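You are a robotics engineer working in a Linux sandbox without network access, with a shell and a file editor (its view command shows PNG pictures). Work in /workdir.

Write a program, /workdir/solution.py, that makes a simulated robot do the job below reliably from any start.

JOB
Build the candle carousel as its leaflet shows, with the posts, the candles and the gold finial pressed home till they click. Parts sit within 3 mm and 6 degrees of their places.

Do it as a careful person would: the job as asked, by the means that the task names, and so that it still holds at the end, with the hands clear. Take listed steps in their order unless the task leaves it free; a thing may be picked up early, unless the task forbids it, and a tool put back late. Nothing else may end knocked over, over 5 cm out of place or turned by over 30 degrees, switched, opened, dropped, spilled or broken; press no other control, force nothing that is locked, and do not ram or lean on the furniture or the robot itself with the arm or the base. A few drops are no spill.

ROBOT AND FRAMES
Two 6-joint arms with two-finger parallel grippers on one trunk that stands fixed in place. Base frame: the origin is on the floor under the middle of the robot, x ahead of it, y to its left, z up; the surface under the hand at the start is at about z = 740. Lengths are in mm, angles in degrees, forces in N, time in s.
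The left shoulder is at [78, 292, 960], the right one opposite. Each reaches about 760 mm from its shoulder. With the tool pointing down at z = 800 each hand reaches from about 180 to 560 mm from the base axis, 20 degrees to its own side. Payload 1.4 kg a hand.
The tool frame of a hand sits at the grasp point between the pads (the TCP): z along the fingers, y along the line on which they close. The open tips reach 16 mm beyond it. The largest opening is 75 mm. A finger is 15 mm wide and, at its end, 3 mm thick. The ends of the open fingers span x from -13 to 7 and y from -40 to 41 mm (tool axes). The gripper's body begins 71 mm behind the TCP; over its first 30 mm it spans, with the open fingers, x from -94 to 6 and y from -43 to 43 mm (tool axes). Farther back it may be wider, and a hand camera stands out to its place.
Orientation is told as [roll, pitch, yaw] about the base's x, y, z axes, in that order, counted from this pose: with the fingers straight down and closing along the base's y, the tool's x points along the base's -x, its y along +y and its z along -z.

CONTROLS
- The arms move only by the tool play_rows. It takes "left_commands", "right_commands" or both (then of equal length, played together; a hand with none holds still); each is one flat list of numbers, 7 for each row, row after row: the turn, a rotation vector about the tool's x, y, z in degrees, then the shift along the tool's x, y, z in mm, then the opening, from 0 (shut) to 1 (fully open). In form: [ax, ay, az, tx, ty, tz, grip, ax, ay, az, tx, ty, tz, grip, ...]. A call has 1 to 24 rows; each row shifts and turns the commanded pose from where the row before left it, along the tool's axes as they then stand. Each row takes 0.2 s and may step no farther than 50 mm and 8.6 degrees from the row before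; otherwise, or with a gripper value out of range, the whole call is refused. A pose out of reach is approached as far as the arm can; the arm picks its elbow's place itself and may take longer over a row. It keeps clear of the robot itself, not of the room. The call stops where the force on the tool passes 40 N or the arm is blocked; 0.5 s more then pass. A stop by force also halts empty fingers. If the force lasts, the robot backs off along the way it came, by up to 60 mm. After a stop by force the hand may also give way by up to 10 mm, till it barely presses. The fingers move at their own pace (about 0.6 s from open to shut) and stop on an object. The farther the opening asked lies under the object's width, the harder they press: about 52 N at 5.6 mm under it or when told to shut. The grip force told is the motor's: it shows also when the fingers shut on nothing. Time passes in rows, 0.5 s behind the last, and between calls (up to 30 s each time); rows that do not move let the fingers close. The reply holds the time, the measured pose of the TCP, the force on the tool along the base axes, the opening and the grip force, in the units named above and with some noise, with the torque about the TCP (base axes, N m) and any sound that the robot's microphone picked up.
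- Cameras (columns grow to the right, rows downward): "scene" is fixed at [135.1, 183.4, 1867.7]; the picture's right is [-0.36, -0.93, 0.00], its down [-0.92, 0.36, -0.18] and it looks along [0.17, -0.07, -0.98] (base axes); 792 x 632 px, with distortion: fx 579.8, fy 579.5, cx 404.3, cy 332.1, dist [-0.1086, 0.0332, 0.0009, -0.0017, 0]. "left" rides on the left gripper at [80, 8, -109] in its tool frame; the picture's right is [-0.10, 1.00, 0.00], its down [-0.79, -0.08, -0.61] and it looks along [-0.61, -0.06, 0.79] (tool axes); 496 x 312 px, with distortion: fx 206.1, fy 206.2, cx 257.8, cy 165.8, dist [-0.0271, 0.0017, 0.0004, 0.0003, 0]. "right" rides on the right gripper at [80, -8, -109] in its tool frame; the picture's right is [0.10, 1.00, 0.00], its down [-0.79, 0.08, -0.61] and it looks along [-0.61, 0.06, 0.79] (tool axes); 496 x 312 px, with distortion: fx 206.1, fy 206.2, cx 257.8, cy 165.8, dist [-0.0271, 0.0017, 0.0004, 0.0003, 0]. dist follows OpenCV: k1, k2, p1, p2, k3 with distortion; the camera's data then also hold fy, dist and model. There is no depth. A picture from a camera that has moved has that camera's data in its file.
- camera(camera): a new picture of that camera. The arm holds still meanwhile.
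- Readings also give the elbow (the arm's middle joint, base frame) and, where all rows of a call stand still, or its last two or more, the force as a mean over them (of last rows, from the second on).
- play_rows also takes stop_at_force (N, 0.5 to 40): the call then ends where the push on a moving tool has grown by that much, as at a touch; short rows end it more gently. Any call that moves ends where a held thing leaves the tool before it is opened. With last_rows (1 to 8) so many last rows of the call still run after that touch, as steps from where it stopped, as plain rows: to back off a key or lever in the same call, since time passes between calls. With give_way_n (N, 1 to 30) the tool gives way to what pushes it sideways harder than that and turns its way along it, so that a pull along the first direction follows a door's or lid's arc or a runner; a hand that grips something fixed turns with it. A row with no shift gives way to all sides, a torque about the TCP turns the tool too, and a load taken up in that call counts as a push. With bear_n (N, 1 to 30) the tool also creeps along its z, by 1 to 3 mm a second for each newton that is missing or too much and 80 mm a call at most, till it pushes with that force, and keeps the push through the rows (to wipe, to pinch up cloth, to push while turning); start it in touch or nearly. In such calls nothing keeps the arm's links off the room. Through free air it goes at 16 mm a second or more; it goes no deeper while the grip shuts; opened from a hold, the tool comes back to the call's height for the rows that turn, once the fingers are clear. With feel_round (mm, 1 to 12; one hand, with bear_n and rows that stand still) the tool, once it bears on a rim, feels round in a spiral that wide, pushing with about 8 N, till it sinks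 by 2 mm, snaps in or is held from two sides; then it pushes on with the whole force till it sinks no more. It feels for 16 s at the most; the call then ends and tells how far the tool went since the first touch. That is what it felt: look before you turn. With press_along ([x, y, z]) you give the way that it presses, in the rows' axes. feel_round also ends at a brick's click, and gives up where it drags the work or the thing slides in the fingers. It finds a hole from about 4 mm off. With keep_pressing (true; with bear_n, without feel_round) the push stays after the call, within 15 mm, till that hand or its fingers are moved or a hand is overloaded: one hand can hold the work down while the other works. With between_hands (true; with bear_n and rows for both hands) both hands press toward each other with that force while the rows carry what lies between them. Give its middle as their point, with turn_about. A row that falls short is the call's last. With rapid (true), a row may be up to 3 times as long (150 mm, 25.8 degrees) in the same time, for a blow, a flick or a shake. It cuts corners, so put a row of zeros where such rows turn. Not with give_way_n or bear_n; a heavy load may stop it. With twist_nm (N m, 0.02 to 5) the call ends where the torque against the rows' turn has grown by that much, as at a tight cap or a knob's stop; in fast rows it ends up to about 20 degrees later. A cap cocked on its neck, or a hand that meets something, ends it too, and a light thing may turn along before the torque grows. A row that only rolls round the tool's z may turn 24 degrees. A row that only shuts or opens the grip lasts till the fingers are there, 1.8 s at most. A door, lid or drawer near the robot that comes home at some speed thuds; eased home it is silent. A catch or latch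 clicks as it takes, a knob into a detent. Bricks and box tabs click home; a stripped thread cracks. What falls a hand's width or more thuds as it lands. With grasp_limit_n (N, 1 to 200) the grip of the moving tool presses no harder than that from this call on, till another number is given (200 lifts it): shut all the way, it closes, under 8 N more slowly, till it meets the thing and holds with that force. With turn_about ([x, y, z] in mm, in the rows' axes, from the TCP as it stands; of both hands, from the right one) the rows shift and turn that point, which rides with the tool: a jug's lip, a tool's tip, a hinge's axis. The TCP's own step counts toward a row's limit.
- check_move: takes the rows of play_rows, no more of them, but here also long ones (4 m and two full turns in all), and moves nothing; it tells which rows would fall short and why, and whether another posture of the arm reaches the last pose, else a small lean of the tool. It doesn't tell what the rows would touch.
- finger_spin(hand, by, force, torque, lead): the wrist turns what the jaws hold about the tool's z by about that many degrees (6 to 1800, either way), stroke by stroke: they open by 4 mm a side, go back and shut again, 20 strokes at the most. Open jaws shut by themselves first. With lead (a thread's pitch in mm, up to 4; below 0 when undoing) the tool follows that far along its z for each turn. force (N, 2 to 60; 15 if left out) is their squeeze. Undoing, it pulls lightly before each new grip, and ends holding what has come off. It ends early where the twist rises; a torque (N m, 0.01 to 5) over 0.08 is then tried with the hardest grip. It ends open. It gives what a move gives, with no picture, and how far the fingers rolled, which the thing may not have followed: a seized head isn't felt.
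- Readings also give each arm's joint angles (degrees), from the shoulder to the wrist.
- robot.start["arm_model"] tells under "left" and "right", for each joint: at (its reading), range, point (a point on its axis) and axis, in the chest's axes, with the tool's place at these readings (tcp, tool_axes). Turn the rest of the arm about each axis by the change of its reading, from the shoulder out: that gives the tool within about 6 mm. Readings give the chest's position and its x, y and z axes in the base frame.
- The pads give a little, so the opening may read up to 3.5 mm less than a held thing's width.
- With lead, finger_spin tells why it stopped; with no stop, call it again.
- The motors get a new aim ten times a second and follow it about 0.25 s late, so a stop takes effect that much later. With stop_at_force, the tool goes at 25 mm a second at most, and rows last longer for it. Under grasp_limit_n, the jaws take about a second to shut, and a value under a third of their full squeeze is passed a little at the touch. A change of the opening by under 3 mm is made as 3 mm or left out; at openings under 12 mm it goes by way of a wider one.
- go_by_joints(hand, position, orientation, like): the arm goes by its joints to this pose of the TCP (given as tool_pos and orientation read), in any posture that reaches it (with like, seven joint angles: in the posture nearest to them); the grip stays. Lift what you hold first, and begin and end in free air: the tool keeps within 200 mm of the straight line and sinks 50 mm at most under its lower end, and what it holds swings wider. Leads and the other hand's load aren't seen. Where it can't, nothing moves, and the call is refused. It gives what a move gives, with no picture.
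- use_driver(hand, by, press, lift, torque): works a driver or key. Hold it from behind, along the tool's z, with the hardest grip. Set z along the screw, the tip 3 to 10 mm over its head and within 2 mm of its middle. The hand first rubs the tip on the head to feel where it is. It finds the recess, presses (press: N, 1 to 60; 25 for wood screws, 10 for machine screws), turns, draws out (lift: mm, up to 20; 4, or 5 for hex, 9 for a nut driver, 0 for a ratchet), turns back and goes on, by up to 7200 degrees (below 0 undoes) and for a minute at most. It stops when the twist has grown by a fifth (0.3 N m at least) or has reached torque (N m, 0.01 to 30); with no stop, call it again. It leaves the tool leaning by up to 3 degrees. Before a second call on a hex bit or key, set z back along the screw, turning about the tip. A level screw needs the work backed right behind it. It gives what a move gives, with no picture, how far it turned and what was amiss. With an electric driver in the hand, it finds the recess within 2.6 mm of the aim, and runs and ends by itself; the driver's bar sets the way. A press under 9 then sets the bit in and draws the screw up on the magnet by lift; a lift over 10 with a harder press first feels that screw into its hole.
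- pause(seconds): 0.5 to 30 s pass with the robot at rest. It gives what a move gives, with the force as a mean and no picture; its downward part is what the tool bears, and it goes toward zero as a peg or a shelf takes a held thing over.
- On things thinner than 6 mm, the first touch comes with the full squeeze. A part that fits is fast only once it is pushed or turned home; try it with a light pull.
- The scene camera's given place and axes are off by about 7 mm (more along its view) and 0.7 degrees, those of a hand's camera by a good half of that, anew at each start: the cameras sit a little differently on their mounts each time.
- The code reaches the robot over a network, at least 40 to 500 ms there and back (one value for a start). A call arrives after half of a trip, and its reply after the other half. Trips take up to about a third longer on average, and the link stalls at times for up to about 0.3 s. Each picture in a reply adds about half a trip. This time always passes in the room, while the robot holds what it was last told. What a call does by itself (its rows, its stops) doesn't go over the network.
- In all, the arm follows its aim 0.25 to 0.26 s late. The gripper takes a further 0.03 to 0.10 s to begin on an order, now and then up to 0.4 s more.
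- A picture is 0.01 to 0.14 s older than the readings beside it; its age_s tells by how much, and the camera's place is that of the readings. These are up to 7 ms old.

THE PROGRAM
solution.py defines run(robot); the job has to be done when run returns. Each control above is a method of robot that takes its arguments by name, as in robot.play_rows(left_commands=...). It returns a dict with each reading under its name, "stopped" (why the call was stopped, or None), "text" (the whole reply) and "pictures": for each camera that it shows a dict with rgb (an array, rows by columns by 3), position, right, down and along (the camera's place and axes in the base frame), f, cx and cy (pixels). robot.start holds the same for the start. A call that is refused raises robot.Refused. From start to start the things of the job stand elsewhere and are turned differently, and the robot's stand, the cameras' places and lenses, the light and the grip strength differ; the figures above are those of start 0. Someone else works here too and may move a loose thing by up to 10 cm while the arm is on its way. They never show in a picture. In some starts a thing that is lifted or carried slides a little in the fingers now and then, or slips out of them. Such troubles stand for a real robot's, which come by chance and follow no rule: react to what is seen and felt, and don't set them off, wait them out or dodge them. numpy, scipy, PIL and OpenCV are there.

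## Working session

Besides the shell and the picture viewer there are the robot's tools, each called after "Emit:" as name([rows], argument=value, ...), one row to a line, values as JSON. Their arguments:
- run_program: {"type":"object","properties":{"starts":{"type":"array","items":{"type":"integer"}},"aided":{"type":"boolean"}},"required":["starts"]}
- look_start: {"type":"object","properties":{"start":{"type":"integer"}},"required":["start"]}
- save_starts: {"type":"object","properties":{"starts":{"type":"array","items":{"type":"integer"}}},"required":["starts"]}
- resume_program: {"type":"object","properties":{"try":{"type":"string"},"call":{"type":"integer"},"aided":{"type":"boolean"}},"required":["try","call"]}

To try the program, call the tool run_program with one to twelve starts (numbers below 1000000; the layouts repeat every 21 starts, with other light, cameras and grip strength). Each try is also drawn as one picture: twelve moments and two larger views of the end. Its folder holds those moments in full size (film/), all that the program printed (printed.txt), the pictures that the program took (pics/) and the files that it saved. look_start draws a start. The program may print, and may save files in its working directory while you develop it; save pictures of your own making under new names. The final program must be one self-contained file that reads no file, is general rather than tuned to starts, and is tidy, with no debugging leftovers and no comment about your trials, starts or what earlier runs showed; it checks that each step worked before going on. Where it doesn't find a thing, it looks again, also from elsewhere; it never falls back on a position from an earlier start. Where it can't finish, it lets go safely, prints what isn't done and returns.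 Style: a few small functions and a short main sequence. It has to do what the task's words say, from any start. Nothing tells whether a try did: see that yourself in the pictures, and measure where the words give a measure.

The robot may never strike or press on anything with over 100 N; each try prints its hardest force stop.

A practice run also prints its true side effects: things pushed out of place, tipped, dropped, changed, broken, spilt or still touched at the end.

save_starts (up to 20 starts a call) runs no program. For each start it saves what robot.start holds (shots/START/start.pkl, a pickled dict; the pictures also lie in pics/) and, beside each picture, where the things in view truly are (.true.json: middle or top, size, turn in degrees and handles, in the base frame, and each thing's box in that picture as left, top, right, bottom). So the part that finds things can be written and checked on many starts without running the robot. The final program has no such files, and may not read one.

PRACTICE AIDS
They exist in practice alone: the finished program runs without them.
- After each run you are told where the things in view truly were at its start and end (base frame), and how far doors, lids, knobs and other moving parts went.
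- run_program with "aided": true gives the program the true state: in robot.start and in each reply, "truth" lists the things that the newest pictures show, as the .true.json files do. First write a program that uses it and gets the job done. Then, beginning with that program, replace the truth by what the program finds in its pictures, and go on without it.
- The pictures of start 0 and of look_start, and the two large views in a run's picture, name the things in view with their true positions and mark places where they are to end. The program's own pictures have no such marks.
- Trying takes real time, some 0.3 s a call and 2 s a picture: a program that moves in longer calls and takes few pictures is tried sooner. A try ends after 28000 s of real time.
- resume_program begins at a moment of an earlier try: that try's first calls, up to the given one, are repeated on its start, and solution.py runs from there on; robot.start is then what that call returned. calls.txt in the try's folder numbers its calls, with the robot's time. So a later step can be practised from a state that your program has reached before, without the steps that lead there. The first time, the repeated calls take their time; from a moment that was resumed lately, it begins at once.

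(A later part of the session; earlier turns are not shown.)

```bash
cd /workdir && cat runs/011_start2/printed.txt | cut -c1-400 | head -200
```

```text
  travel left 1 err [ 3.51 -6.65 -7.32] t 5.4 left hand out of reach, approached as far as the arm can: row 15 (row 15: joint 4 at its end (1 is at the shoulder); short by 10.0 mm and 1.0 degrees)
  travel right 1 err [ 5.32  3.01 -7.74] t 7.8 right hand out of reach, approached as far as the arm can: row 9 (row 9: joint 4 at its end (1 is at the shoulder); short by 6.0 mm and 4.0 degrees)
  travel left 1 err [ -6.85 -13.37  -7.66] t 12.5 
  look 0 left 0.64 d=4.5, base 0.75 d=30.8, block 1.00 d=1.8, turntable 0.80 d=1.1, tree 0.91 d=1.7, fan 0.58 d=1.9, bridge 1.00 d=0.5
  travel left 1 err [  5.28 -10.64  -7.49] t 17.6 
  travel right 1 err [-42.36  16.78  -9.07] t 22.4 
  look 1 right 0.61 d=8.6, base 0.77 d=26.8, block 0.99 d=1.7, turntable 0.66 d=0.9, fan 0.83 d=1.0, bridge 0.97 d=2.2
  travel right 1 err [ 5.81  2.59 -5.59] t 28.0 
turntable (np.float64(110.415151804684), 'left', 20) t 17.6
  travel left 1 err [ -0.41 -18.46  -3.92] t 32.6 
  look 2 left 0.55 d=0.7, turntable 0.68 d=2.5
  look 3 turntable 0.03 d=0.0
  grasp err [ 2.72 19.19 -4.75]
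  grasp err [ 2.74 18.4  -2.12]
  grasp err [ 1.69 18.01 -2.63]
  width 0.0 39.1 
  lifted 0.0 
  look 4 left 0.68 d=1.3, turntable 0.06 d=0.0
  in hand [-0.  0.  0. -0. -0. -0.]
  travel left 5 err [ -7.46 -18.63  -2.55] t 45.0 
  look 5 base 0.91 d=5.3, turntable 0.05 d=0.0
   hover off [15.49 -4.59] h 39.9 F [4.7, -3.7, 1.8] t 46.9 
  look 6 base 0.89 d=1.7, turntable 0.04 d=0.0
   sd [2.91 4.07 1.36 1.83 1.3  4.09] off [16.78 -5.63 39.65]
   enter off [14.18 -6.67] h 24.8 F [5.3, -3.5, 1.7] t 49.6 
   down off [14.63 -5.6 ] h -4.0 F [0.6, -0.6, 2.0] t 51.7 
   press 4 off [  1.46 -25.63] h -14.3 F [-2.0, 0.7, -0.13] t 53.1 
  look 7 base 0.83 d=2.1
   eased off [ 17.79 -39.02] h -16.0 F [3.6, -2.1, 1.0] t 54.4 
  look 8 base 0.83 d=1.3, turntable 0.01 d=0.0
  seated [ 0.    0.    0.   -0.    0.   25.14]
toadstool 1 (np.float64(110.37604147058889), 'left', 46) t 57.6
  travel left 5 err [  0.47 -15.89  -6.71] t 63.9 
  look 9 left 0.55 d=0.3, toadstool 1 0.00 d=0.0
  look 10 toadstool 1 0.00 d=0.0
  grasp err [-9.21 14.66 -2.22]
  grasp err [-0.61 14.36 -0.12]
  grasp err [-6.64 14.44 -4.37]
  width 0.0 38.9 
  lifted 0.0 
  look 11 toadstool 1 0.02 d=0.0
  in hand [ 0.  0.  0. -0. -0. -0.]
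  travel left 1 err [-10.37 -15.48  -5.49] t 76.8 
  look 12 base 0.74 d=1.7, turntable 0.04 d=0.0, toadstool 1 0.01 d=0.0
   hover off [  8.5  -12.27] h 11.5 F [-0.6, -0.5, 0.7] t 78.8 
  look 13 base 0.65 d=2.9, turntable 0.03 d=0.0, toadstool 1 0.00 d=0.0
   sd [4.08 1.33 1.74 1.52 1.92 6.46] off [ 10.55 -14.5   11.86]
   enter off [  6.97 -12.66] h -2.6 F [0.4, -0.3, 0.5] t 81.4 
   down off [  9.75 -12.64] h -0.8 F [1.1, -2.6, -1.5] t 82.8 
   press 4 off [ -8.57 -24.01] h -15.2 F [0.52, -0.82, 1.2] t 84.2 
  look 14 base 0.59 d=1.0, turntable 0.03 d=0.0
   eased off [  1.27 -43.19] h -15.9 F [1.8, -0.8, -0.1] t 85.6 
  look 15 base 0.68 d=1.2, turntable 0.00 d=0.0, toadstool 1 0.07 d=0.0
  seated [ -0.    -0.     0.    -0.     0.   -66.89]
post 1 (np.float64(106.95995434179662), 'right', 40) t 89.0
  travel left 1 err [  1.16 -12.3   -4.94] t 94.6 
  travel right 1 err [-23.38  38.4   -7.89] t 99.0 
  look 16 right 0.64 d=0.1, block 0.84 d=3.1, post 1 0.84 d=2.8
  look 17 block 0.94 d=4.3, post 1 0.82 d=0.7
  grasp err [ -9.51 -51.65  -5.96]
  grasp err [-12.45 -46.58  -4.6 ]
  grasp err [-13.59 -48.22  -5.64]
  width 0.0 39.2 
  lifted 0.0 
  look 18 right 0.65 d=1.6, block 0.76 d=1.5, post 1 0.04 d=0.0
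  in hand [-0.  0. -0. -0.  0. -0.]
  travel right 5 err [-62.05  29.21  -8.73] t 116.2 
  look 19 base 0.86 d=3.4, post 1 0.16 d=0.0
   hover off [-23.71 -62.31] h 9.5 F [-2.6, -4.0, 0.4] t 119.9 
  look 20 base 0.85 d=3.0, post 1 0.07 d=0.0
   sd [2.84 2.83 1.37 1.58 1.59 4.09] off [-25.72 -64.24   9.87]
   enter off [-26.33 -63.72] h -2.7 F [-2.8, -2.5, 0.6] t 126.6 
   down off [-24.37 -61.94] h -8.4 F [-3.5, -3.1, 0.6] t 130.5 
   press 4 off [ -4.45 -76.46] h -42.6 F [-2.52, -2.06, 1.06] t 131.9 
   press 10 off [  6.41 -90.72] h -88.7 F [-1.3, 0.3, 7.2] t 133.3 
   press 18 off [ -0.16 -95.14] h -87.0 F [-7.28, -9.1, 31.58] t 135.2 stopped in row 6 (right hand): the arm was blocked (hand on something outside); the commanded pose is now the measured one
   press 26 off [  -4.9  -115.28] h -83.6 F [-9.49, 1.07, 31.06] t 138.0 stopped in row 7 (right hand): the arm was blocked (hand on something outside); the commanded pose is now the measured one
   press 34 off [  -7.97 -119.57] h -81.2 F [-4.5, -3.8, 1.6] t 140.9 stopped in row 8 (right hand): the arm was blocked (hand on something outside); the commanded pose is now the measured one
  look 21 base 0.49 d=2.7
   eased off [  -9.  -123.6] h -82.0 F [-5.4, -3.0, 1.3] t 143.0 
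  look 22 base 0.93 d=2.0, post 1 0.09 d=0.0
  seated [ 0.    0.    0.   -0.    0.   67.35]
post 2 (np.float64(110.3934162436177), 'right', 30) t 94.6
  travel right 5 err [ 1.13 -0.57 -1.29] t 152.4 
  look 23 block 0.87 d=0.5, post 2 0.79 d=1.4
  look 24 block 0.87 d=0.3, post 2 0.74 d=0.9
  grasp err [-0.23 -0.13  2.03]
  grasp err [1.56 1.03 0.38]
  width 16.6 50.4 
  lifted 16.6 
  look 25 right 0.54 d=0.4, block 0.83 d=1.2, post 2 0.69 d=0.7
  in hand [ 0.09  1.19 -0.39 -0.43 -0.03  0.29]
  travel right 5 err [-4.51 -2.87 -1.16] t 163.7 
  look 26 base 0.87 d=1.4, post 2 0.63 d=0.3
   hover off [ 3.98 -4.45] h 16.0 F [-0.7, -0.3, 1.5] t 165.4 
  look 27 base 0.88 d=0.4, post 2 0.55 d=0.0
   sd [0.2  0.22 0.28 0.22 0.18 4.06] off [ 3.73 -3.91 15.91]
   enter off [ 2.14 -5.2 ] h 12.4 F [-1.1, 0.5, 8.3] t 167.3 
  look 28 base 0.90 d=1.1, post 2 0.56 d=0.2
   feel off [-2.45  3.23] h 13.9 F [-2.16, -1.35, 9.79] t 184.7 the right tool went since the first touch: [1.5, -1.9, -0.1]
   down off [-2.45  2.98] h 12.2 F [-4.0, -3.6, 4.9] t 186.9 
   press 4 off [-2.05  1.47] h 11.9 F [-0.71, -1.17, 4.12] t 188.4 
   press 10 off [-2.2  0.1] h 10.0 F [-2.48, -0.43, 10.24] t 189.8 
   press 18 off [-1.69 -3.84] h 8.1 F [1.65, 1.19, 16.37] t 191.2 
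   press 26 off [-0.36 -9.32] h -0.6 F [0.61, 0.22, 25.58] t 192.8 
   press 34 off [-6.58  5.1 ] h 12.0 F [2.92, 1.0, 32.27] t 194.5 stopped in row 5 (right hand): the arm was blocked; the commanded pose is now the measured one
  look 29 base 0.85 d=2.2
   eased off [-3.72  7.57] h 12.0 F [3.3, 2.9, 0.1] t 196.6 
  look 30 base 0.87 d=1.7, post 2 0.24 d=0.0
  seated [ 0.    0.    0.    0.    0.   41.53]
candle 1 (np.float64(108.8920814261918), 'right', 35) t 94.6
  travel right 1 err [-1.05  1.42  0.38] t 203.2 
  look 31 block 0.93 d=1.6, candle 1 0.71 d=0.6
  look 32 block 0.92 d=0.9, candle 1 0.74 d=0.5
  grasp err [-3.37 -1.16 -1.81]
  grasp err [-3.26 -1.31 -1.32]
  grasp err [-0.84 -0.4   0.64]
  width 12.7 50.7 
  lifted 12.7 
  look 33 block 0.89 d=0.5, candle 1 0.70 d=0.4
  in hand [ 0.1   0.15  0.33 -0.05 -0.14  0.04]
  travel right 5 err [-2.97 -1.57 -1.87] t 217.8 
  look 34 base 0.91 d=0.7, post 1 0.06 d=0.0, candle 1 0.83 d=0.4
   hover off [ 0.64 -0.69] h 18.8 F [-0.3, -0.4, 0.6] t 219.5 
  look 35 base 0.85 d=0.4, post 1 0.04 d=0.0, candle 1 0.83 d=0.3
   sd [0.96 0.64 0.83 0.83 1.22 4.09] off [ 0.68 -0.36 18.32]
   enter off [-1.23  0.77] h 8.6 F [-0.3, -2.6, 1.8] t 221.7 
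  look 36 base 0.87 d=0.5, post 1 0.10 d=0.0, candle 1 0.74 d=0.1
   feel off [-2.61  2.24] h 0.5 F [-3.66, -3.99, 9.8] t 240.0 the right tool went since the first touch: [0.8, -0.5, -0.2]
   down off [-2.1   1.55] h 0.8 F [1.3, -0.2, -0.2] t 241.9 
   press 4 off [-2.04  0.74] h -0.6 F [-2.22, -3.51, 3.74] t 243.3 
   press 10 off [-1.06 -0.85] h -2.0 F [2.1, 3.8, 9.2] t 244.7 
   press 18 off [-0.77 -4.54] h -6.2 F [-0.89, 0.55, 17.23] t 246.3 heard: snap
   press 26 off [-4.06 -0.31] h -0.8 F [-2.54, -0.91, 25.16] t 248.5 stopped in row 5 (right hand): the arm was blocked; the commanded pose is now the measured one
   press 34 off [-4.02  1.05] h -0.1 F [0.15, 2.95, 30.71] t 251.5 stopped in row 8 (right hand): the arm was blocked; the commanded pose is now the measured one
  look 37 base 0.90 d=1.4, post 1 0.12 d=0.0
   eased off [-2.45  1.66] h -1.3 F [1.8, 2.6, -1.6] t 253.6 
  look 38 base 0.83 d=0.2, post 1 0.10 d=0.0, post 2 0.03 d=0.0, candle 1 0.88 d=3.4
  seated [-0.1   0.15  3.26 -0.7  -0.51 43.5 ]
candle 2 (np.float64(110.28393792099544), 'right', 25) t 94.6
  travel right 5 err [0.44 2.15 0.37] t 262.2 
  look 39 block 0.92 d=1.2, candle 2 0.90 d=3.5
  look 40 block 0.96 d=0.7, candle 2 0.79 d=0.3
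  grasp err [-1.69 -0.39 -1.03]
  width 12.7 51.0 
  lifted 12.7 
  look 41 block 0.89 d=0.7, candle 2 0.83 d=1.4
  in hand [ 2.01  0.23 -0.1  -0.12  1.35 -0.15]
  travel right 5 err [-1.01 -0.21 -0.12] t 272.4 
  look 42 base 0.87 d=0.6, post 2 0.23 d=0.0, candle 2 0.77 d=1.0
   hover off [ 0.07 -0.74] h 16.1 F [-2.1, -1.7, -0.2] t 274.2 
  look 43 base 0.85 d=0.5, post 2 0.27 d=0.0, candle 2 0.90 d=0.4
   sd [0.61 0.43 0.73 0.63 0.83 4.06] off [ 0.11 -0.87 15.71]
   enter off [-1.98  0.68] h 5.8 F [-0.4, 0.2, 0.4] t 276.1 
   down off [-1.81  0.71] h 0.1 F [0.9, 1.3, 1.0] t 277.4 
   press 4 off [-1.96 -0.  ] h -1.6 F [-0.78, -0.24, 3.7] t 278.8 
   press 10 off [-1.28 -0.42] h -2.3 F [0.72, 1.57, 5.13] t 280.2 
   press 18 off [-0.57 -3.51] h -5.3 F [3.13, 2.71, 13.28] t 281.6 heard: snap
   press 26 off [ 2.02 -8.37] h -13.3 F [-0.35, 1.17, 25.49] t 283.2 
   press 34 off [-3.6  0.5] h -2.2 F [1.08, 1.41, 39.99] t 284.7 stopped in row 5 (right hand): the force on the tool passed its limit at 42 N (the readings are from after the stop); the commanded pose is now the measured one
  look 44 base 0.84 d=1.6, post 2 0.41 d=0.0
   eased off [-1.47  2.27] h -2.0 F [0.9, 1.4, -0.4] t 286.9 
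  look 45 base 0.86 d=0.6, post 1 0.21 d=0.0, post 2 0.34 d=0.0, candle 2 0.89 d=3.2
  seated [-0.19  0.12  3.   -0.82 -0.89 41.97]
bridge (np.float64(95.3862983753757), 'left', 42) t 94.6
  travel right 1 err [-0.9  -0.19 -2.32] t 295.3 
  travel left 5 err [-43.67 181.78 109.93] t 299.6 
  look 46 bridge 0.97 d=2.9
  look 47 bridge 0.97 d=1.1
  grasp err [ -24.49 -169.54  247.6 ]
  grasp err [  -6.31 -236.72  336.74]
  grasp err [ -13.32 -231.88  302.19]
  width 0.0 35.2 
  lifted 0.0 left hand out of reach, approached as far as the arm can: row 2 (row 2: joint 4 at its end (1 is at the shoulder); short by 30.0 mm and 6.0 degrees)
  look 48 bridge 0.01 d=0.0
  in hand [ 0. -0.  0. -0.  0.  0.]
  travel left 1 err [-326.14  177.64 -237.  ] t 308.8 left hand out of reach, approached as far as the arm can: row 1 (row 1: joint 4 at its end (1 is at the shoulder); short by 17.0 mm and 3.0 degrees)
  look 49 base 0.83 d=1.1, post 1 0.16 d=0.0, post 2 0.01 d=0.0, turntable 0.05 d=0.0, bridge 0.00 d=0.0
   hover off [-211.93 -250.49] h -181.4 F [0.9, 0.0, 0.7] t 322.5 
  look 50 base 0.86 d=2.4, post 1 0.14 d=0.0, turntable 0.01 d=0.0, bridge 0.03 d=0.0
   sd [1.72 1.29 1.62 1.04 1.99 0.89] off [-209.7  -250.41 -181.35]
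   enter off [-235.65 -283.74] h -217.7 F [0.6, 0.1, 1.4] t 350.9 
   down off [-212.93 -241.83] h -232.1 F [0.5, 1.7, 1.7] t 369.9 
   press 4 off [-162.73 -219.06] h -364.9 F [-1.65, 2.58, 0.3] t 371.9 
  look 51 base 0.81 d=3.4, post 1 0.01 d=0.0, turntable 0.00 d=0.0
   eased off [-232.34 -272.93] h -415.3 F [1.7, -2.0, 0.3] t 373.4 left hand out of reach, approached as far as the arm can: row 3 (row 3: the arm would meet the robot's body; short by 19.0 mm and 1.0 degrees)
  look 52 base 0.94 d=5.3
  seated [  0.     0.    -0.    -0.    -0.   -20.84]
fan (np.float64(86.09716041739227), 'left', 35) t 377.3
  travel left 5 err [-92.75  84.6  -18.96] t 384.2 
  look 53 fan 0.54 d=4.5
  look 54 fan 0.55 d=0.5
  grasp err [-106.69   35.2   140.23]
  grasp err [-133.12   45.35  159.88]
  grasp err [-134.36   45.37  159.61]
  width 0.0 39.4 
  lifted 0.0 left hand out of reach, approached as far as the arm can: row 2 (row 2: the arm would meet the robot's body; short by 9.0 mm and 0.0 degrees)
  look 55 fan 0.11 d=0.0
  in hand [ 0. -0. -0.  0.  0.  0.]
  travel left 5 err [-143.42 -163.4  -197.29] t 390.3 left hand out of reach, approached as far as the arm can: row 1 (row 1: the arm would meet the robot's body; short by 35.0 mm and 2.0 degrees)
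```

```bash
cd /workdir && cat x/r4.py
```

```text
class Shop:
    def __init__(s,robot):
        s.robot=robot;s.world=World(robot.start);s.arms={x:Arm(robot,s.world,x) for x in SIDES};s.seen=set()
    def held(s,side): return [n for n in s.world.things() if s.world.parent[n]==side]
    def travel(s,side,T,without=()):
        W=s.world;a=s.arms[side];load=[carry(W.relative(side,n),W.shape(n).skin[::3]) for n in s.held(side)]
        room=Room(W,side,max(T[0,3],a.pose()[0,3])+35);way=room.route(a.pose(),T,hand_shape(side,round(max(a.opening,a.width))),load[0] if load else ())
        if not way: print('NO ROUTE');way=[lifted(a.pose(),120),lifted(T,120),T]
        r=a.move(*way);print('  travel',side,len(way),'err',gap(T,a.pose())[:3],'t',r['t'],heard(r))
    def park(s,side):
        sg=1 if side=='left' else -1;T=pose(SHOULDERS[side]+rz(sg*55*DEG)@[250,0,70],facing(sg*55*DEG,0))
        if np.linalg.norm(gap(T,s.arms[side].pose())[:3])>40: s.travel(side,T)
    def look(s,side,*names):
        W=s.world;a=s.arms[side];p=a.picture();cam=side+' camera';out=[]
        if (side,round(a.width/12)) not in s.seen: s.seen.add((side,round(a.width/12)));names=(side,)+names
        for n in names:
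            e=W.relative(cam,n);f=W.observe(p,cam,n,.45)
            if f is not None: out.append(f'{n} {f:.2f} d={np.linalg.norm(carry(e,W.shape(n).middle)-carry(W.relative(cam,n),W.shape(n).middle)):.1f}')
        snap(W,side,s.robot.last['pictures'][side],'look');print('  look',len(LOG)-1,', '.join(out))
    def take(s,name,g,near=()):
        W=s.world;side=g.side;a=s.arms[side];part=PARTS[kind(name)];rel=inv(W.pose(name))@g.pick;T=lambda:W.pose(name)@rel
        s.park(SIDES[side=='left']);a.opening=min(75,part.width+GAPE)
        room=Room(W,side,g.pick[0,3]+35);hand=hand_shape(side,a.opening)
        offs=[T()@pose([0,0,-d]) for d in (85,65)]+[lifted(T(),d) for d in (70,50)]
        s.travel(side,max(offs,key=lambda X:min(room.clearance(X,hand),15)));s.look(side,*near,name)
        a.move(T(),step=15);s.look(side,*near,name);e=gap(a.pose(),T())[:3]@a.pose()[:3,:3];print('  grasp err',e)
        for k in range(2):
            if np.abs(e).max()<2: break
            a.move(T());e=gap(a.pose(),T())[:3]@a.pose()[:3,:3];print('  grasp err',e)
        r=a.grip(0);print('  width',a.width,r[side+'_grip_force'],heard(r))
        L=W.relative(side,name);at=carry(L,part.height*UP)*[1,0,1];R=swing(L[:3,2],unit(L[:3,2]*[1,0,1]))@L[:3,:3]
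        if name=='bridge': R=swing(R[:,0],unit(R[:,0]*[1,0,1]))@R
        W.put(name,side,pose(at-part.height*R[:,2],R),doubts(0));W.loosen(name,np.r_[1.2,.4,1.2,np.array([.7,2,.7])*DEG],part.height)
        W.covariance[np.ix_(W.rows[name][3:],W.rows[name][3:])]+=np.outer(R[:,2],R[:,2])*(4*DEG)**2*(name!='bridge')
        r=a.move(lifted(a.pose(),35),step=12);print('  lifted',a.width,heard(r));s.look(side,*near,name);print('  in hand',D(gap(W.anchor[name],W.relative(side,name))))
    def insert(s,name,g,parent,local,near):
        W=s.world;side=g.side;a=s.arms[side];part=PARTS[kind(name)]
        def goal(h,T=None):
            S=W.pose(parent)@local;L=W.relative(side,name);R=((a.pose() if T is None else T)@L)[:3,:3];R=swing(R[:,2],S[:3,2])@R
            if name=='bridge': R=swing(R[:,0],S[:3,0]*np.sign(S[:3,0]@R[:,0]))@R
            return pose(carry(S,h*UP),R)@inv(L)
        def off(): return carry(inv(W.pose(parent)@local),W.pose(name)[:3,3])
        def say(tag,r): print('  ',tag,'off',off()[:2],'h %.1f'%off()[2],'F',r.get(side+'_mean force',r[side+'_contact_force']),'t',r['t'],heard(r))
        s.travel(side,goal(part.travel+22,g.place));W.loosen(name,doubts(.5,.5,.5),part.height);s.look(side,*near,name)
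        say('hover',a.move(goal(part.travel+7),step=6));s.look(side,*near,name)
        sp=W.spread(parent,name);print('   sd',D(np.sqrt(np.diag(sp))),'off',off())
        r=a.follow(a.line([goal(part.travel-6)],3));say('enter',r)
        if off()[2]>part.travel-3:
            s.look(side,*near,name)
            r=a.play([a.aim]*2,bear_n=8,feel_round=5,press_along=[float(v) for v in -a.pose()[2,:3]]);say('feel',r)
        r=a.follow(a.line([goal(0)],5));say('down',r)
        foot=W.relative(side,name)[:3,3]
        for f in (4,10,18,26,34) if part.clicks else (4,):
            q=a.line([goal(min(off()[2],part.travel))])[-1];r=a.follow([q]*2,[-f*.6*UP,-f*UP],foot,2);say(f'press {f}',r)
            if 'click' in r['text']: break
        s.look(side,*near)
        a.follow([a.motors]);say('eased',a.reply)
        a.grip(min(75,part.width+GAPE));P=W.relative(parent,name);R=swing(P[:3,2],UP)@P[:3,:3]
        W.put(name,parent,pose(local[:3,3],R),doubts([.3,.3,1],.7,5));W.loosen('base',doubts([1,1,0],0,.5))
        if parent=='turntable': W.loosen(parent,doubts(.1,.3,3))
        room=Room(W,side);hand=W.hands[side]
        a.move(max([a.pose()@pose([0,0,-60]),lifted(a.pose(),60)],key=lambda X:room.clearance(nudged(a.pose(),gap(a.pose(),X)/2),hand)+room.clearance(X,hand)),step=15)
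        s.look(side,*near,name);print('  seated',D(gap(local,W.relative(parent,name))))
    def mount(s,name,parent,local,near_pick,near):
        W=s.world;g=choose_grip(W,name,W.pose(name),W.pose(parent)@local)
        print(name,g and g[:3],'t',s.arms['left'].reply['t'],flush=True)
        if g: s.take(name,g,near_pick);s.insert(name,g,parent,local,near)
def run(robot):
    robot=Spy(robot);s=Shop(robot);W=s.world;put_truth(W,TRUTH,1)
    try:
        for x in SIDES: s.park(x)
        for x,b in (('left',-30),('right',35)):
            P=W.pose('base')[:3,3];s.travel(x,view_pose(W,x,P,330,b*DEG,30*DEG,36*DEG));s.look(x,'base','block','turntable','tree','fan','bridge');s.park(x)
        s.mount('turntable','base',pose([0,0,22.6]),(),('base',))
        peg=min(PEGS,key=lambda p:carry(W.pose('turntable'),[*p,0])@[.87,-.5,0]);s.mount('toadstool 1','turntable',pose([*peg,6]),(),('base','turntable'))
        far=lambda p:-carry(W.pose('base'),[*p,0])[0]
        for k,p in enumerate(sorted(SOCKETS,key=far)): s.mount(f'post {k+1}','base',pose([*p,18]),('block',),('base',))
        for k,p in enumerate(sorted(CUPS,key=far)[2:]): s.mount(f'candle {k+1}','base',pose([*p,18]),('block',),('base','post 1','post 2'))
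        s.mount('bridge','base',pose([0,0,148]),(),('base','post 1','post 2','turntable'))
        s.mount('fan','turntable',pose([0,0,145]),(),('base','bridge','post 1','post 2','turntable'))
        s.mount('finial','turntable',pose([0,0,169]),(),('base','bridge','fan','turntable'))
    finally: dump()
```

```bash
cd /workdir && cat src/a_geom.py src/b_shape.py src/c_parts.py src/d_vision.py src/e_fit.py
```

```text
from collections import namedtuple
from functools import cached_property, lru_cache

import cv2
import numpy as np
from scipy.ndimage import gaussian_filter1d
from scipy.spatial import ConvexHull, cKDTree

TABLE = 740.0
UP = np.array([0.0, 0.0, 1.0])
DEG = np.pi / 180


# ---------------------------------------------------------------- poses

def turn(vector):
    return cv2.Rodrigues(np.array(vector, float))[0]


def turn_of(R):
    return cv2.Rodrigues(np.ascontiguousarray(R))[0].ravel() if np.trace(R) < 2.99 else \
        np.array([R[2, 1] - R[1, 2], R[0, 2] - R[2, 0], R[1, 0] - R[0, 1]]) / 2


def rx(a):
    return turn([a, 0, 0])


def ry(a):
    return turn([0, a, 0])


def rz(a):
    return turn([0, 0, a])


def pose(p, R=np.eye(3)):
    T = np.eye(4)
    T[:3, :3], T[:3, 3] = R, p
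    return T


def inv(T):
    return pose(-T[:3, :3].T @ T[:3, 3], T[:3, :3].T)


def carry(T, points):
    return np.asarray(points) @ T[:3, :3].T + T[:3, 3]


def nudged(T, v):
    """T shifted by v[:3] and turned about its origin by v[3:], both along the parent's axes."""
    return pose(T[:3, 3] + v[:3], turn(v[3:]) @ T[:3, :3])


def gap(A, B):
    """The nudge that takes pose A to pose B."""
    return np.r_[B[:3, 3] - A[:3, 3], turn_of(B[:3, :3] @ A[:3, :3].T)]


def lifted(T, height):
    return pose(T[:3, 3] + height * UP, T[:3, :3])


def unit(v):
    return v / (np.linalg.norm(v, axis=-1, keepdims=True) + 1e-12)


def swing(a, b):
    """The smallest rotation that takes direction a to direction b."""
    axis = np.cross(a, b)
    return turn(unit(axis) * np.arctan2(np.linalg.norm(axis), a @ b))


# ---------------------------------------------------------------- shapes

RED, GREEN, WALNUT, PINE, BRASS, BLACK, HOLE, PALE, PLAIN = range(9)


class Shape:
    """Turned bodies (x, y, profile of (r, z, paint)) and convex bodies (corners, paint).

    A profile runs from below, round the outside, to the top. PLAIN surfaces hide what lies
    behind them, but their own outline is not looked for."""

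    def __init__(self, lathes=(), hulls=()):
        self.cones = np.array([(x, y, *a[:2], *b[:2], a[2]) for x, y, profile in lathes
                               for a, b in zip(profile, profile[1:])], float).reshape(-1, 7)
        self.hulls, rims = [], []
        for corners, paint in hulls:
            hull = ConvexHull(np.array(corners, float))
            self.hulls.append((np.unique(hull.equations.round(5), axis=0), paint))
            for face, corner_ids in enumerate(hull.simplices):
                for k in range(3):
                    flat = hull.equations[face, :3] @ hull.equations[hull.neighbors[face, k], :3] > 0.9999
                    if not flat and paint != PLAIN:
                        a, b, c = hull.points[np.roll(corner_ids, -k - 1)]
                        rims.append(np.r_[a, b, c, hull.equations[face, :3], paint])
        self.rims = np.array(rims).reshape(-1, 13)
        ring = np.array([(1, 0), (0, 1), (-1, 0), (0, -1)])
        self.extent = np.vstack([np.c_[c[:2] + c[k] * ring, np.full(4, c[k + 1])] for c in self.cones for k in (2, 4)]
                                + [np.array(corners, float) for corners, _ in hulls])
        self.middle = (self.extent.min(0) + self.extent.max(0)) / 2
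        self.radius = np.linalg.norm(self.extent - self.middle, axis=1).max()

    @cached_property
    def skin(self):
        """Points that cover the surface, a few mm apart."""
        points = [np.c_[np.array(around(int(1.5 * r) + 1, r)) + (x, y), np.full(int(1.5 * r) + 1, z)]
                  for x, y, r0, z0, r1, z1, _ in self.cones
                  for r, z in np.linspace((r0, z0), (r1, z1), int(np.hypot(r1 - r0, z1 - z0) / 5) + 2)]
        for a, b, c in self.rims[:, :9].reshape(-1, 3, 3):
            for share in np.linspace(0, 1, int(np.linalg.norm(c - (a + b) / 2) / 5) + 2):
                points.append(c + share * (np.linspace(a, b, int(np.linalg.norm(b - a) / 5) + 2) - c))
        points = np.vstack(points)
        return points[np.unique((points / 4).round(), axis=0, return_index=True)[1]]

    def cast(self, eye, rays):
        """For unit rays from the eye: distance to the first surface, its paint and its normal."""
        far, paint, normal = np.full(len(rays), np.inf), np.full(len(rays), -1), np.zeros((len(rays), 3))
        if len(self.cones):
            x, y, r0, z0, r1, z1, paints = self.cones.T
            rise = np.where(abs(z1 - z0) < 0.01, 0.01, z1 - z0)
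            slope = (r1 - r0) / rise
            ox, oy, r, dr = eye[0] - x, eye[1] - y, r0 + slope * (eye[2] - z0), slope * rays[:, 2:]
            a = 1 - rays[:, 2:] ** 2 - dr * dr
            b = ox * rays[:, :1] + oy * rays[:, 1:2] - r * dr
            root = b * b - a * (ox * ox + oy * oy - r * r)
            t = (-b - np.sign(rise) * np.sqrt(abs(root))) / np.where(a == 0, 1e-12, a)
            along = (eye[2] + t * rays[:, 2:] - z0) / rise
            t[(root < 0) | (t < 0) | (along < 0) | (along > 1)] = np.inf
            k, far = t.argmin(1), t.min(1)
            hit = np.isfinite(far)
            k = k[hit]
            outward = unit(eye[:2] + far[hit, None] * rays[hit, :2] - self.cones[k, :2])
            paint[hit], normal[hit] = paints[k], unit(np.c_[outward * rise[k, None], (r0 - r1)[k]])
        for planes, hull_paint in self.hulls:
            rate = rays @ planes[:, :3].T
            t = -(planes[:, :3] @ eye + planes[:, 3]) / np.where(rate == 0, 1e-12, rate)
            enter = np.where(rate < 0, t, -np.inf)
            near = enter.max(1)
            hit = (near > 0) & (near < np.where(rate >= 0, t, np.inf).min(1)) & (near < far - 0.05)
            far[hit], paint[hit], normal[hit] = near[hit], hull_paint, planes[enter[hit].argmax(1), :3]
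        return far, paint, normal

    def borders(self, eye, step):
        """Points on the borders of the surfaces that face the eye: place, tangent, inward direction."""
        found = [np.zeros((0, 9))]
        for x, y, r0, z0, r1, z1, paint in self.cones:
            if paint == PLAIN:
                continue
            dr, dz = r1 - r0, z1 - z0
            distance, bearing = np.hypot(eye[0] - x, eye[1] - y), np.arctan2(eye[1] - y, eye[0] - x)
            for r, z, way in ((r0, z0, 1), (r1, z1, -1)):
                a = np.linspace(0, 2 * np.pi, max(8, int(2 * np.pi * r / step)) if r > 0 else 0, endpoint=False)
                a = a[dz * (distance * np.cos(a - bearing) - r) - dr * (eye[2] - z) > 0]
                c, s, one = np.cos(a), np.sin(a), np.ones(len(a))
                found.append(np.c_[x + r * c, y + r * s, z * one, -s, c, 0 * one, way * np.c_[dr * c, dr * s, dz * one]])
            grazing = (r0 + dr / dz * (eye[2] - z0)) / distance if dz > 0 else 1
            count = round(np.hypot(dr, dz) / step)
            if abs(grazing) < 1 and count:
                t = (np.arange(count)[:, None] + 0.5) / count
                for side in (-1, 1):
                    c, s = np.cos(bearing + side * np.arccos(grazing)), np.sin(bearing + side * np.arccos(grazing))
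                    line = np.array([dr * c, dr * s, dz])
                    found.append(np.c_[[x + r0 * c, y + r0 * s, z0] + t * line,
                                       np.tile(np.r_[line, -c, -s, 0], (count, 1))])
        for a, b, c, normal in self.rims[:, :12].reshape(-1, 4, 3):
            count = round(np.linalg.norm(b - a) / step)
            if normal @ (eye - a) > 0 and count:
                t = (np.arange(count)[:, None] + 0.5) / count
                found.append(np.c_[a + t * (b - a), np.tile(np.r_[b - a, c - a], (count, 1))])
        found = np.vstack(found)
        return found[:, :3], unit(found[:, 3:6]), unit(found[:, 6:])


def box(xs, ys, zs):
    return [(x, y, z) for x in xs for y in ys for z in zs]


def around(count, radius):
    return [(radius * np.cos(a), radius * np.sin(a)) for a in np.arange(count) * 2 * np.pi / count]


def blade(angle):
    corners = [(r, side * half, face) for r, half in ((11, 3.6), (68, 12.6)) for side in (-1, 1) for face in (-1, 1)]
    return (corners @ rx(24 * DEG).T + 8.2 * UP) @ rz(angle).T, PINE


SOCKETS = [(78, 0), (-78, 0)]
CUPS = [(58, 62), (58, -62), (-58, 62), (-58, -62)]
PEGS = around(3, 33.2)
SLOTS = {"post 1": (0, 30), "post 2": (60, 30), "candle 1": (-60, -30), "candle 2": (0, -30),
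         "candle 3": (60, -30), "candle 4": (-60, 30)}

SHAPES = {
    "base": Shape(
        [(0, 0, [(104.2, 0, WALNUT), (105.9, 3, WALNUT), (106.1, 8, WALNUT), (103.3, 14, WALNUT), (100.4, 18, WALNUT),
                 (11.9, 18, PLAIN), (11.9, 22.6, BRASS), (2.5, 22.6, PLAIN), (2.5, 52, PLAIN), (0, 57, PLAIN)])]
        + [(x, y, [(14, 18, PINE), (14, 31, PINE), (9.05, 31, PLAIN), (9.05, 18, PLAIN)]) for x, y in SOCKETS]
        + [(x, y, [(10.75, 18, PLAIN), (10.75, 28.5, BRASS), (7.2, 28.5, PLAIN), (7.2, 18, PLAIN)]) for x, y in CUPS]),
    "turntable": Shape(
        [(0, 0, [(0, 0, PLAIN), (53.3, 0, RED), (53.3, 6, PINE), (8.8, 6, PINE), (8.8, 72.6, PINE), (5.9, 72.6, PINE),
                 (5.9, 145, PINE), (3.2, 145, BRASS), (3.2, 177, BRASS), (2.2, 178.3, BRASS), (0, 178.3, PLAIN)])]
        + [(x, y, [(2.6, 6, PINE), (2.6, 15.2, PLAIN), (0, 16.5, PLAIN)]) for x, y in PEGS]),
    "toadstool": Shape([(0, 0, [(0, 0, PLAIN), (9.45, 0, PALE), (9.45, 26.2, RED), (15.5, 26.2, RED), (15.5, 35.5, RED),
                                (11.5, 42.9, RED), (3.6, 46, RED), (0, 46, PLAIN)])]),
    "tree": Shape([(0, 0, [(0, 0, PLAIN), (9.45, 0, WALNUT), (9.45, 12.9, GREEN), (15.5, 12.9, GREEN), (15.5, 23.5, GREEN),
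                           (9.1, 30.3, GREEN), (13, 30.3, GREEN), (13, 39.8, GREEN), (6.2, 46.6, GREEN),
                           (9.1, 46.6, GREEN), (1.1, 62, GREEN), (0, 62, PLAIN)])]),
    "post": Shape([(0, 0, [(0, 0, PLAIN), (9, 0, PINE), (9, 28.9, PINE), (6.4, 34.4, PINE), (9.1, 40.5, PINE),
                           (6.5, 46.7, PINE), (9, 53, PINE), (9, 109.9, GREEN), (9, 115.8, PINE), (9, 130, PINE),
                           (4, 130, PINE), (4, 145, PINE), (3, 146, PINE), (0, 146, PLAIN)])]),
    "candle": Shape([(0, 0, [(0, 0, RED), (6.95, 0, RED), (6.95, 59.4, RED), (1.9, 66, PLAIN), (0, 66, PLAIN)])]),
    "bridge": Shape([(x, 0, [(r, 13.6, HOLE), (0, 13.6, PLAIN)]) for x, r in ((-78, 4.8), (0, 7), (78, 4.8))],
                    [(box((-96, 96), (-14, 14), (0, 13.5)), GREEN)]),
    "fan": Shape([(0, 0, [(0, 0, RED), (14.4, 0, RED), (14.4, 24, RED), (3.6, 24, PLAIN), (3.6, 5, PLAIN)])],
                 [blade(k * np.pi / 4) for k in range(8)]),
    "finial": Shape([(0, 0, [(0, 10, PLAIN), (3.7, 10, PLAIN), (3.7, 0, BRASS), (9.2, 0, BRASS), (9.2, 12, BRASS),
                             (10.2, 13, BRASS), (10.8, 15.7, BRASS), (10.6, 20.6, BRASS), (7.1, 24.4, BRASS),
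                             (2.5, 28.7, BRASS), (1, 34.2, BRASS), (0, 34.2, PLAIN)])]),
    "block": Shape(hulls=[(box((-85, 85), (-51.8, 51.8), (0, 22.8)), PINE)]),
}


@lru_cache(200)
def hand_shape(side, opening):
    """The gripper, in the tool's frame."""
    sign = 1 if side == "left" else -1
    tip = [(5.5, 0, 15), (5.5, 3, 15), (-4, 0, 14), (-4, 2, 14)]
    knee = [(5.5, 0, -14), (5.5, 6.8, -14), (-25, 0, -14), (-25, 2, -14)]
    shin = [(5.5, 0, -50), (5.5, 22.3, -50), (-51, 0, -50), (-51, 8, -50)]
    root = [(5.5, 0, -63), (5.5, 24, -54), (5.5, 25, -63), (-60, 0, -63), (-60, 10, -63)]
    hulls = [(np.array(corners) * [1, way, 1] + [0, way * opening / 2, 0], paint) for way in (-1, 1)
             for corners, paint in ((tip + knee, BLACK), (knee + shin, BLACK), (shin + root, PLAIN),
                                    (box((-94, 5.5), (0, 25), (-71, -63)), PLAIN))]
    hulls.append((box((-94, 5.5), (sign * (opening / 2 - 35), sign * opening / 2), (-76, -64)), PLAIN))
    hulls.append((box((-94, 6), (-43, 43), (-101, -74)), PLAIN))
    hulls.append((box((-75, -13), (-31, 31), (-190, -101)), PLAIN))
    return Shape(hulls=hulls)


# ---------------------------------------------------------------- pictures

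def ramp(x, low, high):
    return np.clip((x - low) / (high - low), 0, 1)


def stated_pose(data):
    left, _, right = np.linalg.svd(np.array([data["right"], data["down"], data["along"]]).T)
    return pose(data["position"], left @ right)


class Picture:
    """A picture, balanced on the grey table, with a map for each paint of how well the pixels match it.

    tints holds the table's colour in this camera's earlier pictures."""

    def __init__(self, data, tints):
        self.focal = np.array([data["f"], data.get("fy", data["f"])])
        self.centre = np.array([data["cx"], data["cy"]])
        self.lens = np.array(data.get("dist", np.zeros(5)), float)
        self.stated = stated_pose(data)
        self.size = np.array(data["rgb"].shape[1::-1])
        rgb = data["rgb"].astype(np.float32)
        grey = self.table_grey(rgb)
        tints.append(grey / grey[1])
        self.rgb = rgb / np.float32(grey[1] * np.median(tints, axis=0))
        hue, sat, val = cv2.split(cv2.cvtColor(self.rgb, cv2.COLOR_RGB2HSV))
        hue = (hue + 60) % 360 - 60
        yellow = ramp(hue, 27, 32) * ramp(hue, 68, 55) * ramp(val, 0.05, 0.16)
        self.paints = np.array([
            ramp(hue, -22, -12) * ramp(hue, 20, 12) * ramp(sat, 0.3, 0.55) * ramp(val, 0.05, 0.18),
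            ramp(hue, 60, 90) * ramp(hue, 175, 155) * ramp(sat, 0.12, 0.28) * ramp(val * sat, 0.02, 0.06),
            ramp(hue, 10, 18) * ramp(hue, 35, 30) * ramp(sat, 0.2, 0.42) * ramp(val, 1.15, 0.95) * ramp(val, 0.04, 0.1),
            yellow * ramp(sat + 0.25 * np.minimum(val, 1), 0.35, 0.5) * ramp(sat + 0.4 * val, 1.2, 1.05),
            yellow * ramp(sat + 0.4 * val, 0.7, 0.98),
            ramp(val, 0.5, 0.25) * ramp(val * sat, 0.16, 0.07),
            ramp(val, 1.0, 0.0),
            ramp(sat, 0.3, 0.15) * ramp(val, 0.3, 0.55),
        ], np.float32)

    def table_grey(self, rgb):
        spots = np.mgrid[200:660:10, -500:600:10, TABLE:TABLE + 1].reshape(3, -1).T
        spots = carry(inv(self.stated), spots)
        pixels = self.project(spots[spots[:, 2] > 30])
        pixels = pixels[self.inside(pixels)].astype(int)
        for colours in (rgb[pixels[:, 1], pixels[:, 0]], rgb.reshape(-1, 3)[::7]):
            grey = colours[(colours.max(1) > 85) & (np.ptp(colours, axis=1) < 0.24 * colours.max(1))]
            if len(grey) > 60:
                return np.median(grey, axis=0)
        return np.float32([170, 170, 170])

    def project(self, points):
        """Pixels of points that are given in the camera's frame."""
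        x, y = (points[:, :2] / np.maximum(points[:, 2:], 1)).T
        k1, k2, p1, p2, _ = self.lens
        r = np.minimum(x * x + y * y, 4)
        scale = 1 + k1 * r + k2 * r * r
        return np.c_[x * scale + 2 * p1 * x * y + p2 * (r + 2 * x * x),
                     y * scale + 2 * p2 * x * y + p1 * (r + 2 * y * y)] * self.focal + self.centre

    def rays(self, pixels):
        flat = (np.array(pixels, float).reshape(-1, 1, 2) - self.centre) / self.focal
        flat = cv2.undistortPoints(flat, np.eye(3), self.lens).reshape(-1, 2)
        return unit(np.c_[flat, np.ones(len(flat))])

    def inside(self, pixels, margin=1):
        return ((pixels >= margin) & (pixels <= self.size - 1 - margin)).all(-1)


def look_up(image, pixels, how=cv2.INTER_LINEAR):
    pixels = pixels.astype(np.float32)
    return cv2.remap(image, pixels[..., 0], pixels[..., 1], how, borderMode=cv2.BORDER_REPLICATE)


def first_hit(bodies, rays):
    """Distance, paint and normal of what rays from the camera meet among (shape, pose in the camera)."""
    far, paint, normal = np.full(len(rays), np.inf), np.full(len(rays), -1), np.zeros((len(rays), 3))
    for shape, T in bodies:
        middle = carry(T, shape.middle)
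        near = np.flatnonzero(middle @ middle - np.maximum(rays @ middle, 0) ** 2 < shape.radius ** 2)
        if len(near):
            t, p, n = shape.cast(inv(T)[:3, 3], rays[near] @ T[:3, :3])
            hit = t < far[near]
            far[near[hit]], paint[near[hit]], normal[near[hit]] = t[hit], p[hit], n[hit] @ T[:3, :3].T
    return far, paint, normal


class Outline:
    """The edges that a shape at pose T in the camera should show among the other bodies."""

    def __init__(self, picture, shape, T, others=(), up=None, spacing=2.5):
        step = spacing * np.linalg.norm(carry(T, shape.middle)) / picture.focal[0]
        points, tangents, inward = shape.borders(inv(T)[:3, 3], step)
        seen = carry(T, points)
        keep = picture.inside(picture.project(seen), 3) & (seen[:, 2] > 15)
        points, seen = points[keep], seen[keep]
        tangents, inward = tangents[keep] @ T[:3, :3].T, inward[keep] @ T[:3, :3].T
        rays, distance = unit(seen), np.linalg.norm(seen, axis=1)
        out = unit(np.cross(rays, tangents))
        out *= -np.sign((out * inward).sum(1, keepdims=True)) / picture.focal[0]
        far, paint, normal = first_hit([(shape, T)], unit(rays - 0.1 * out))
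        _, beyond, beyond_normal = first_hit([(shape, T), *others], unit(rays + 0.1 * out))
        shade = (beyond_normal - normal) @ (T[:3, 2] if up is None else up)
        keep = (abs(far - distance) < 3) & (paint != PLAIN) & ((beyond != paint) | (shade > 0.7))
        for side in (-1.5, 2.5):
            keep &= first_hit(others, unit(rays + side * out))[0] > distance - 1
        self.points, self.shaded = points[keep], (beyond == paint)[keep]
        self.paint = np.where(self.shaded, HOLE, paint[keep])
        self.pixels = picture.project(seen[keep])
        along = unit(picture.project((seen + 0.1 * tangents)[keep]) - self.pixels)
        across = np.c_[along[:, 1], -along[:, 0]]
        self.normals = across * np.sign((across * (picture.project((seen + distance[:, None] * out)[keep])
                                                   - self.pixels)).sum(1, keepdims=True))

    def contrast(self, picture, pixels, reach):
        """How much better the picture matches each edge's paint just inside these pixels than outside."""
        result = np.zeros(pixels.shape[:2], np.float32)
        for paint in np.unique(self.paint):
            ours = self.paint == paint
            offset = reach * self.normals[ours, None]
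            image = -picture.rgb[..., 1] if paint == HOLE else picture.paints[paint]
            step = look_up(image, pixels[ours] - offset) - look_up(image, pixels[ours] + offset)
            result[ours] = np.clip(step * (4 if paint == HOLE else 1.5), -1, 1)
        return result

    def candidates(self, picture, reach, count=4):
        """For each edge point the likeliest edges along its normal: offsets in pixels, and qualities."""
        offsets = np.arange(-reach - 1.5, reach + 1.6, 0.25)
        lines = self.pixels[:, None] + offsets[:, None] * self.normals[:, None]
        aside = np.c_[self.normals[:, 1], -self.normals[:, 0]][:, None]
        colours = sum(look_up(picture.rgb, lines + k * aside, cv2.INTER_CUBIC) for k in (-0.7, 0, 0.7)) / 3
        slope = 4 * np.linalg.norm(gaussian_filter1d(colours, 1.5, axis=1, order=1), axis=2)
        before, here, after = slope[:, :-2], slope[:, 1:-1], slope[:, 2:]
        light = 0.25 + 0.75 * colours[:, 1:-1].max(2)
        quality = ((here > before) & (here >= after)) * ramp(here / light, 0.04, 0.17) \
            * np.maximum(self.contrast(picture, lines[:, 1:-1], 1.3), 0)
        exact = offsets[1:-1] + 0.125 * (before - after) / np.minimum(before - 2 * here + after, -1e-9)
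        best = np.argsort(-quality, axis=1)[:, :count]
        quality = np.take_along_axis(quality, best, 1)
        return np.where(quality > 0, np.take_along_axis(exact, best, 1), 0), quality

    def rates(self, picture, T):
        """Pixels that each edge point moves along its normal per unit of nudge to T."""
        arms = self.points @ T[:3, :3].T
        seen = arms + T[:3, 3]
        shift = np.array([((picture.project(seen + 0.1 * axis) - picture.project(seen)) * self.normals).sum(1) * 10
                          for axis in np.eye(3)]).T
        return np.c_[shift, np.cross(arms, shift)]


def slide_to_match(picture, outline, T, spread):
    """T, changed within its spread so that the whole outline moves to where it matches the picture best."""
    arm = outline.points.mean(0) @ T[:3, :3].T
    here = picture.project((T[:3, 3] + arm)[None])[0]
    moves = np.array([picture.project((T[:3, 3] + arm + v[:3] + np.cross(v[3:], arm))[None])[0] - here
                      for v in np.eye(6) * 1e-3]).T * 1e3
    in_picture = moves @ spread @ moves.T + np.eye(2) * 0.5
    reach = np.minimum(3.5 * np.sqrt(np.diag(in_picture)), 70).astype(int)
    if reach.max() < 4:
        return T
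    stride = 1 if reach.prod() < 400 else 2
    shifts = np.mgrid[-reach[0]:reach[0] + 1:stride, -reach[1]:reach[1] + 1:stride].reshape(2, -1).T
    cost = (shifts @ np.linalg.inv(in_picture) * shifts).sum(1)
    shifts, cost = shifts[cost < 14], cost[cost < 14]
    match = outline.contrast(picture, outline.pixels[:, None] + shifts, 2.0).mean(0)
    best = shifts[np.argmax(match - 0.008 * cost)]
    return nudged(T, spread @ moves.T @ np.linalg.solve(in_picture, best))


def fit_outline(picture, shape, expected, spread, others=(), up=None):
    """Fits a shape that is expected at a pose in the camera, with this covariance, to the picture's edges.

    Gives None if too little is in view; else the pose, the edges' information matrix and gradient at that
    pose, and the share of the expected edges that was found."""
    outline = Outline(picture, shape, expected, others, up, 4.0)
    if len(outline.points) < 8:
        return None
    T = slide_to_match(picture, outline, expected, spread)
    prior = np.linalg.inv(spread + np.diag([1e-3] * 3 + [1e-7] * 3))
    rates = outline.rates(picture, expected)
    doubt = np.sqrt(np.percentile((rates @ spread * rates).sum(1), 80))
    for reach, widths in ((9, (4, 3, 2.2)), (5, (2.2, 1.6, 1.2)), (3, (1.2, 0.9, 0.7)), (2, (0.6, 0.5, 0.45))):
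        if widths[0] > max(2 * doubt, 1.3):
            continue
        outline = Outline(picture, shape, T, others, up)
        if len(outline.points) < 12:
            return None
        offsets, quality = outline.candidates(picture, reach)
        rates = np.c_[outline.rates(picture, T), ~outline.shaded]
        off, step = np.r_[gap(expected, T), 0], np.zeros(7)
        stiffness = np.diag([0.0] * 6 + [1 / EDGE_BIAS ** 2])
        stiffness[:6, :6] = prior
        for width in np.repeat(widths, 2):
            belief = quality * np.exp(-0.5 * ((offsets - (rates @ step)[:, None]) / width) ** 2)
            belief /= belief.sum(1, keepdims=True) + 0.25
            weight = 1 / (max(width, EDGE_NOISE) ** 2 * (1 + belief.sum() / EDGE_COUNT))
            information = weight * (rates.T * belief.sum(1)) @ rates
            pull = weight * rates.T @ (belief * offsets).sum(1)
            step = np.linalg.solve(information + stiffness, pull - stiffness @ off)
        T = nudged(T, step[:6])
    pull -= information[:, :6] @ step[:6]
    share = information[:6, 6] / (information[6, 6] + stiffness[6, 6])
    found = (belief.sum(1) > 0.4).mean()
    return T, information[:6, :6] - np.outer(share, information[6, :6]), pull[:6] - share * pull[6], found


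EDGE_NOISE, EDGE_BIAS, EDGE_COUNT = 0.45, 0.2, 60
```

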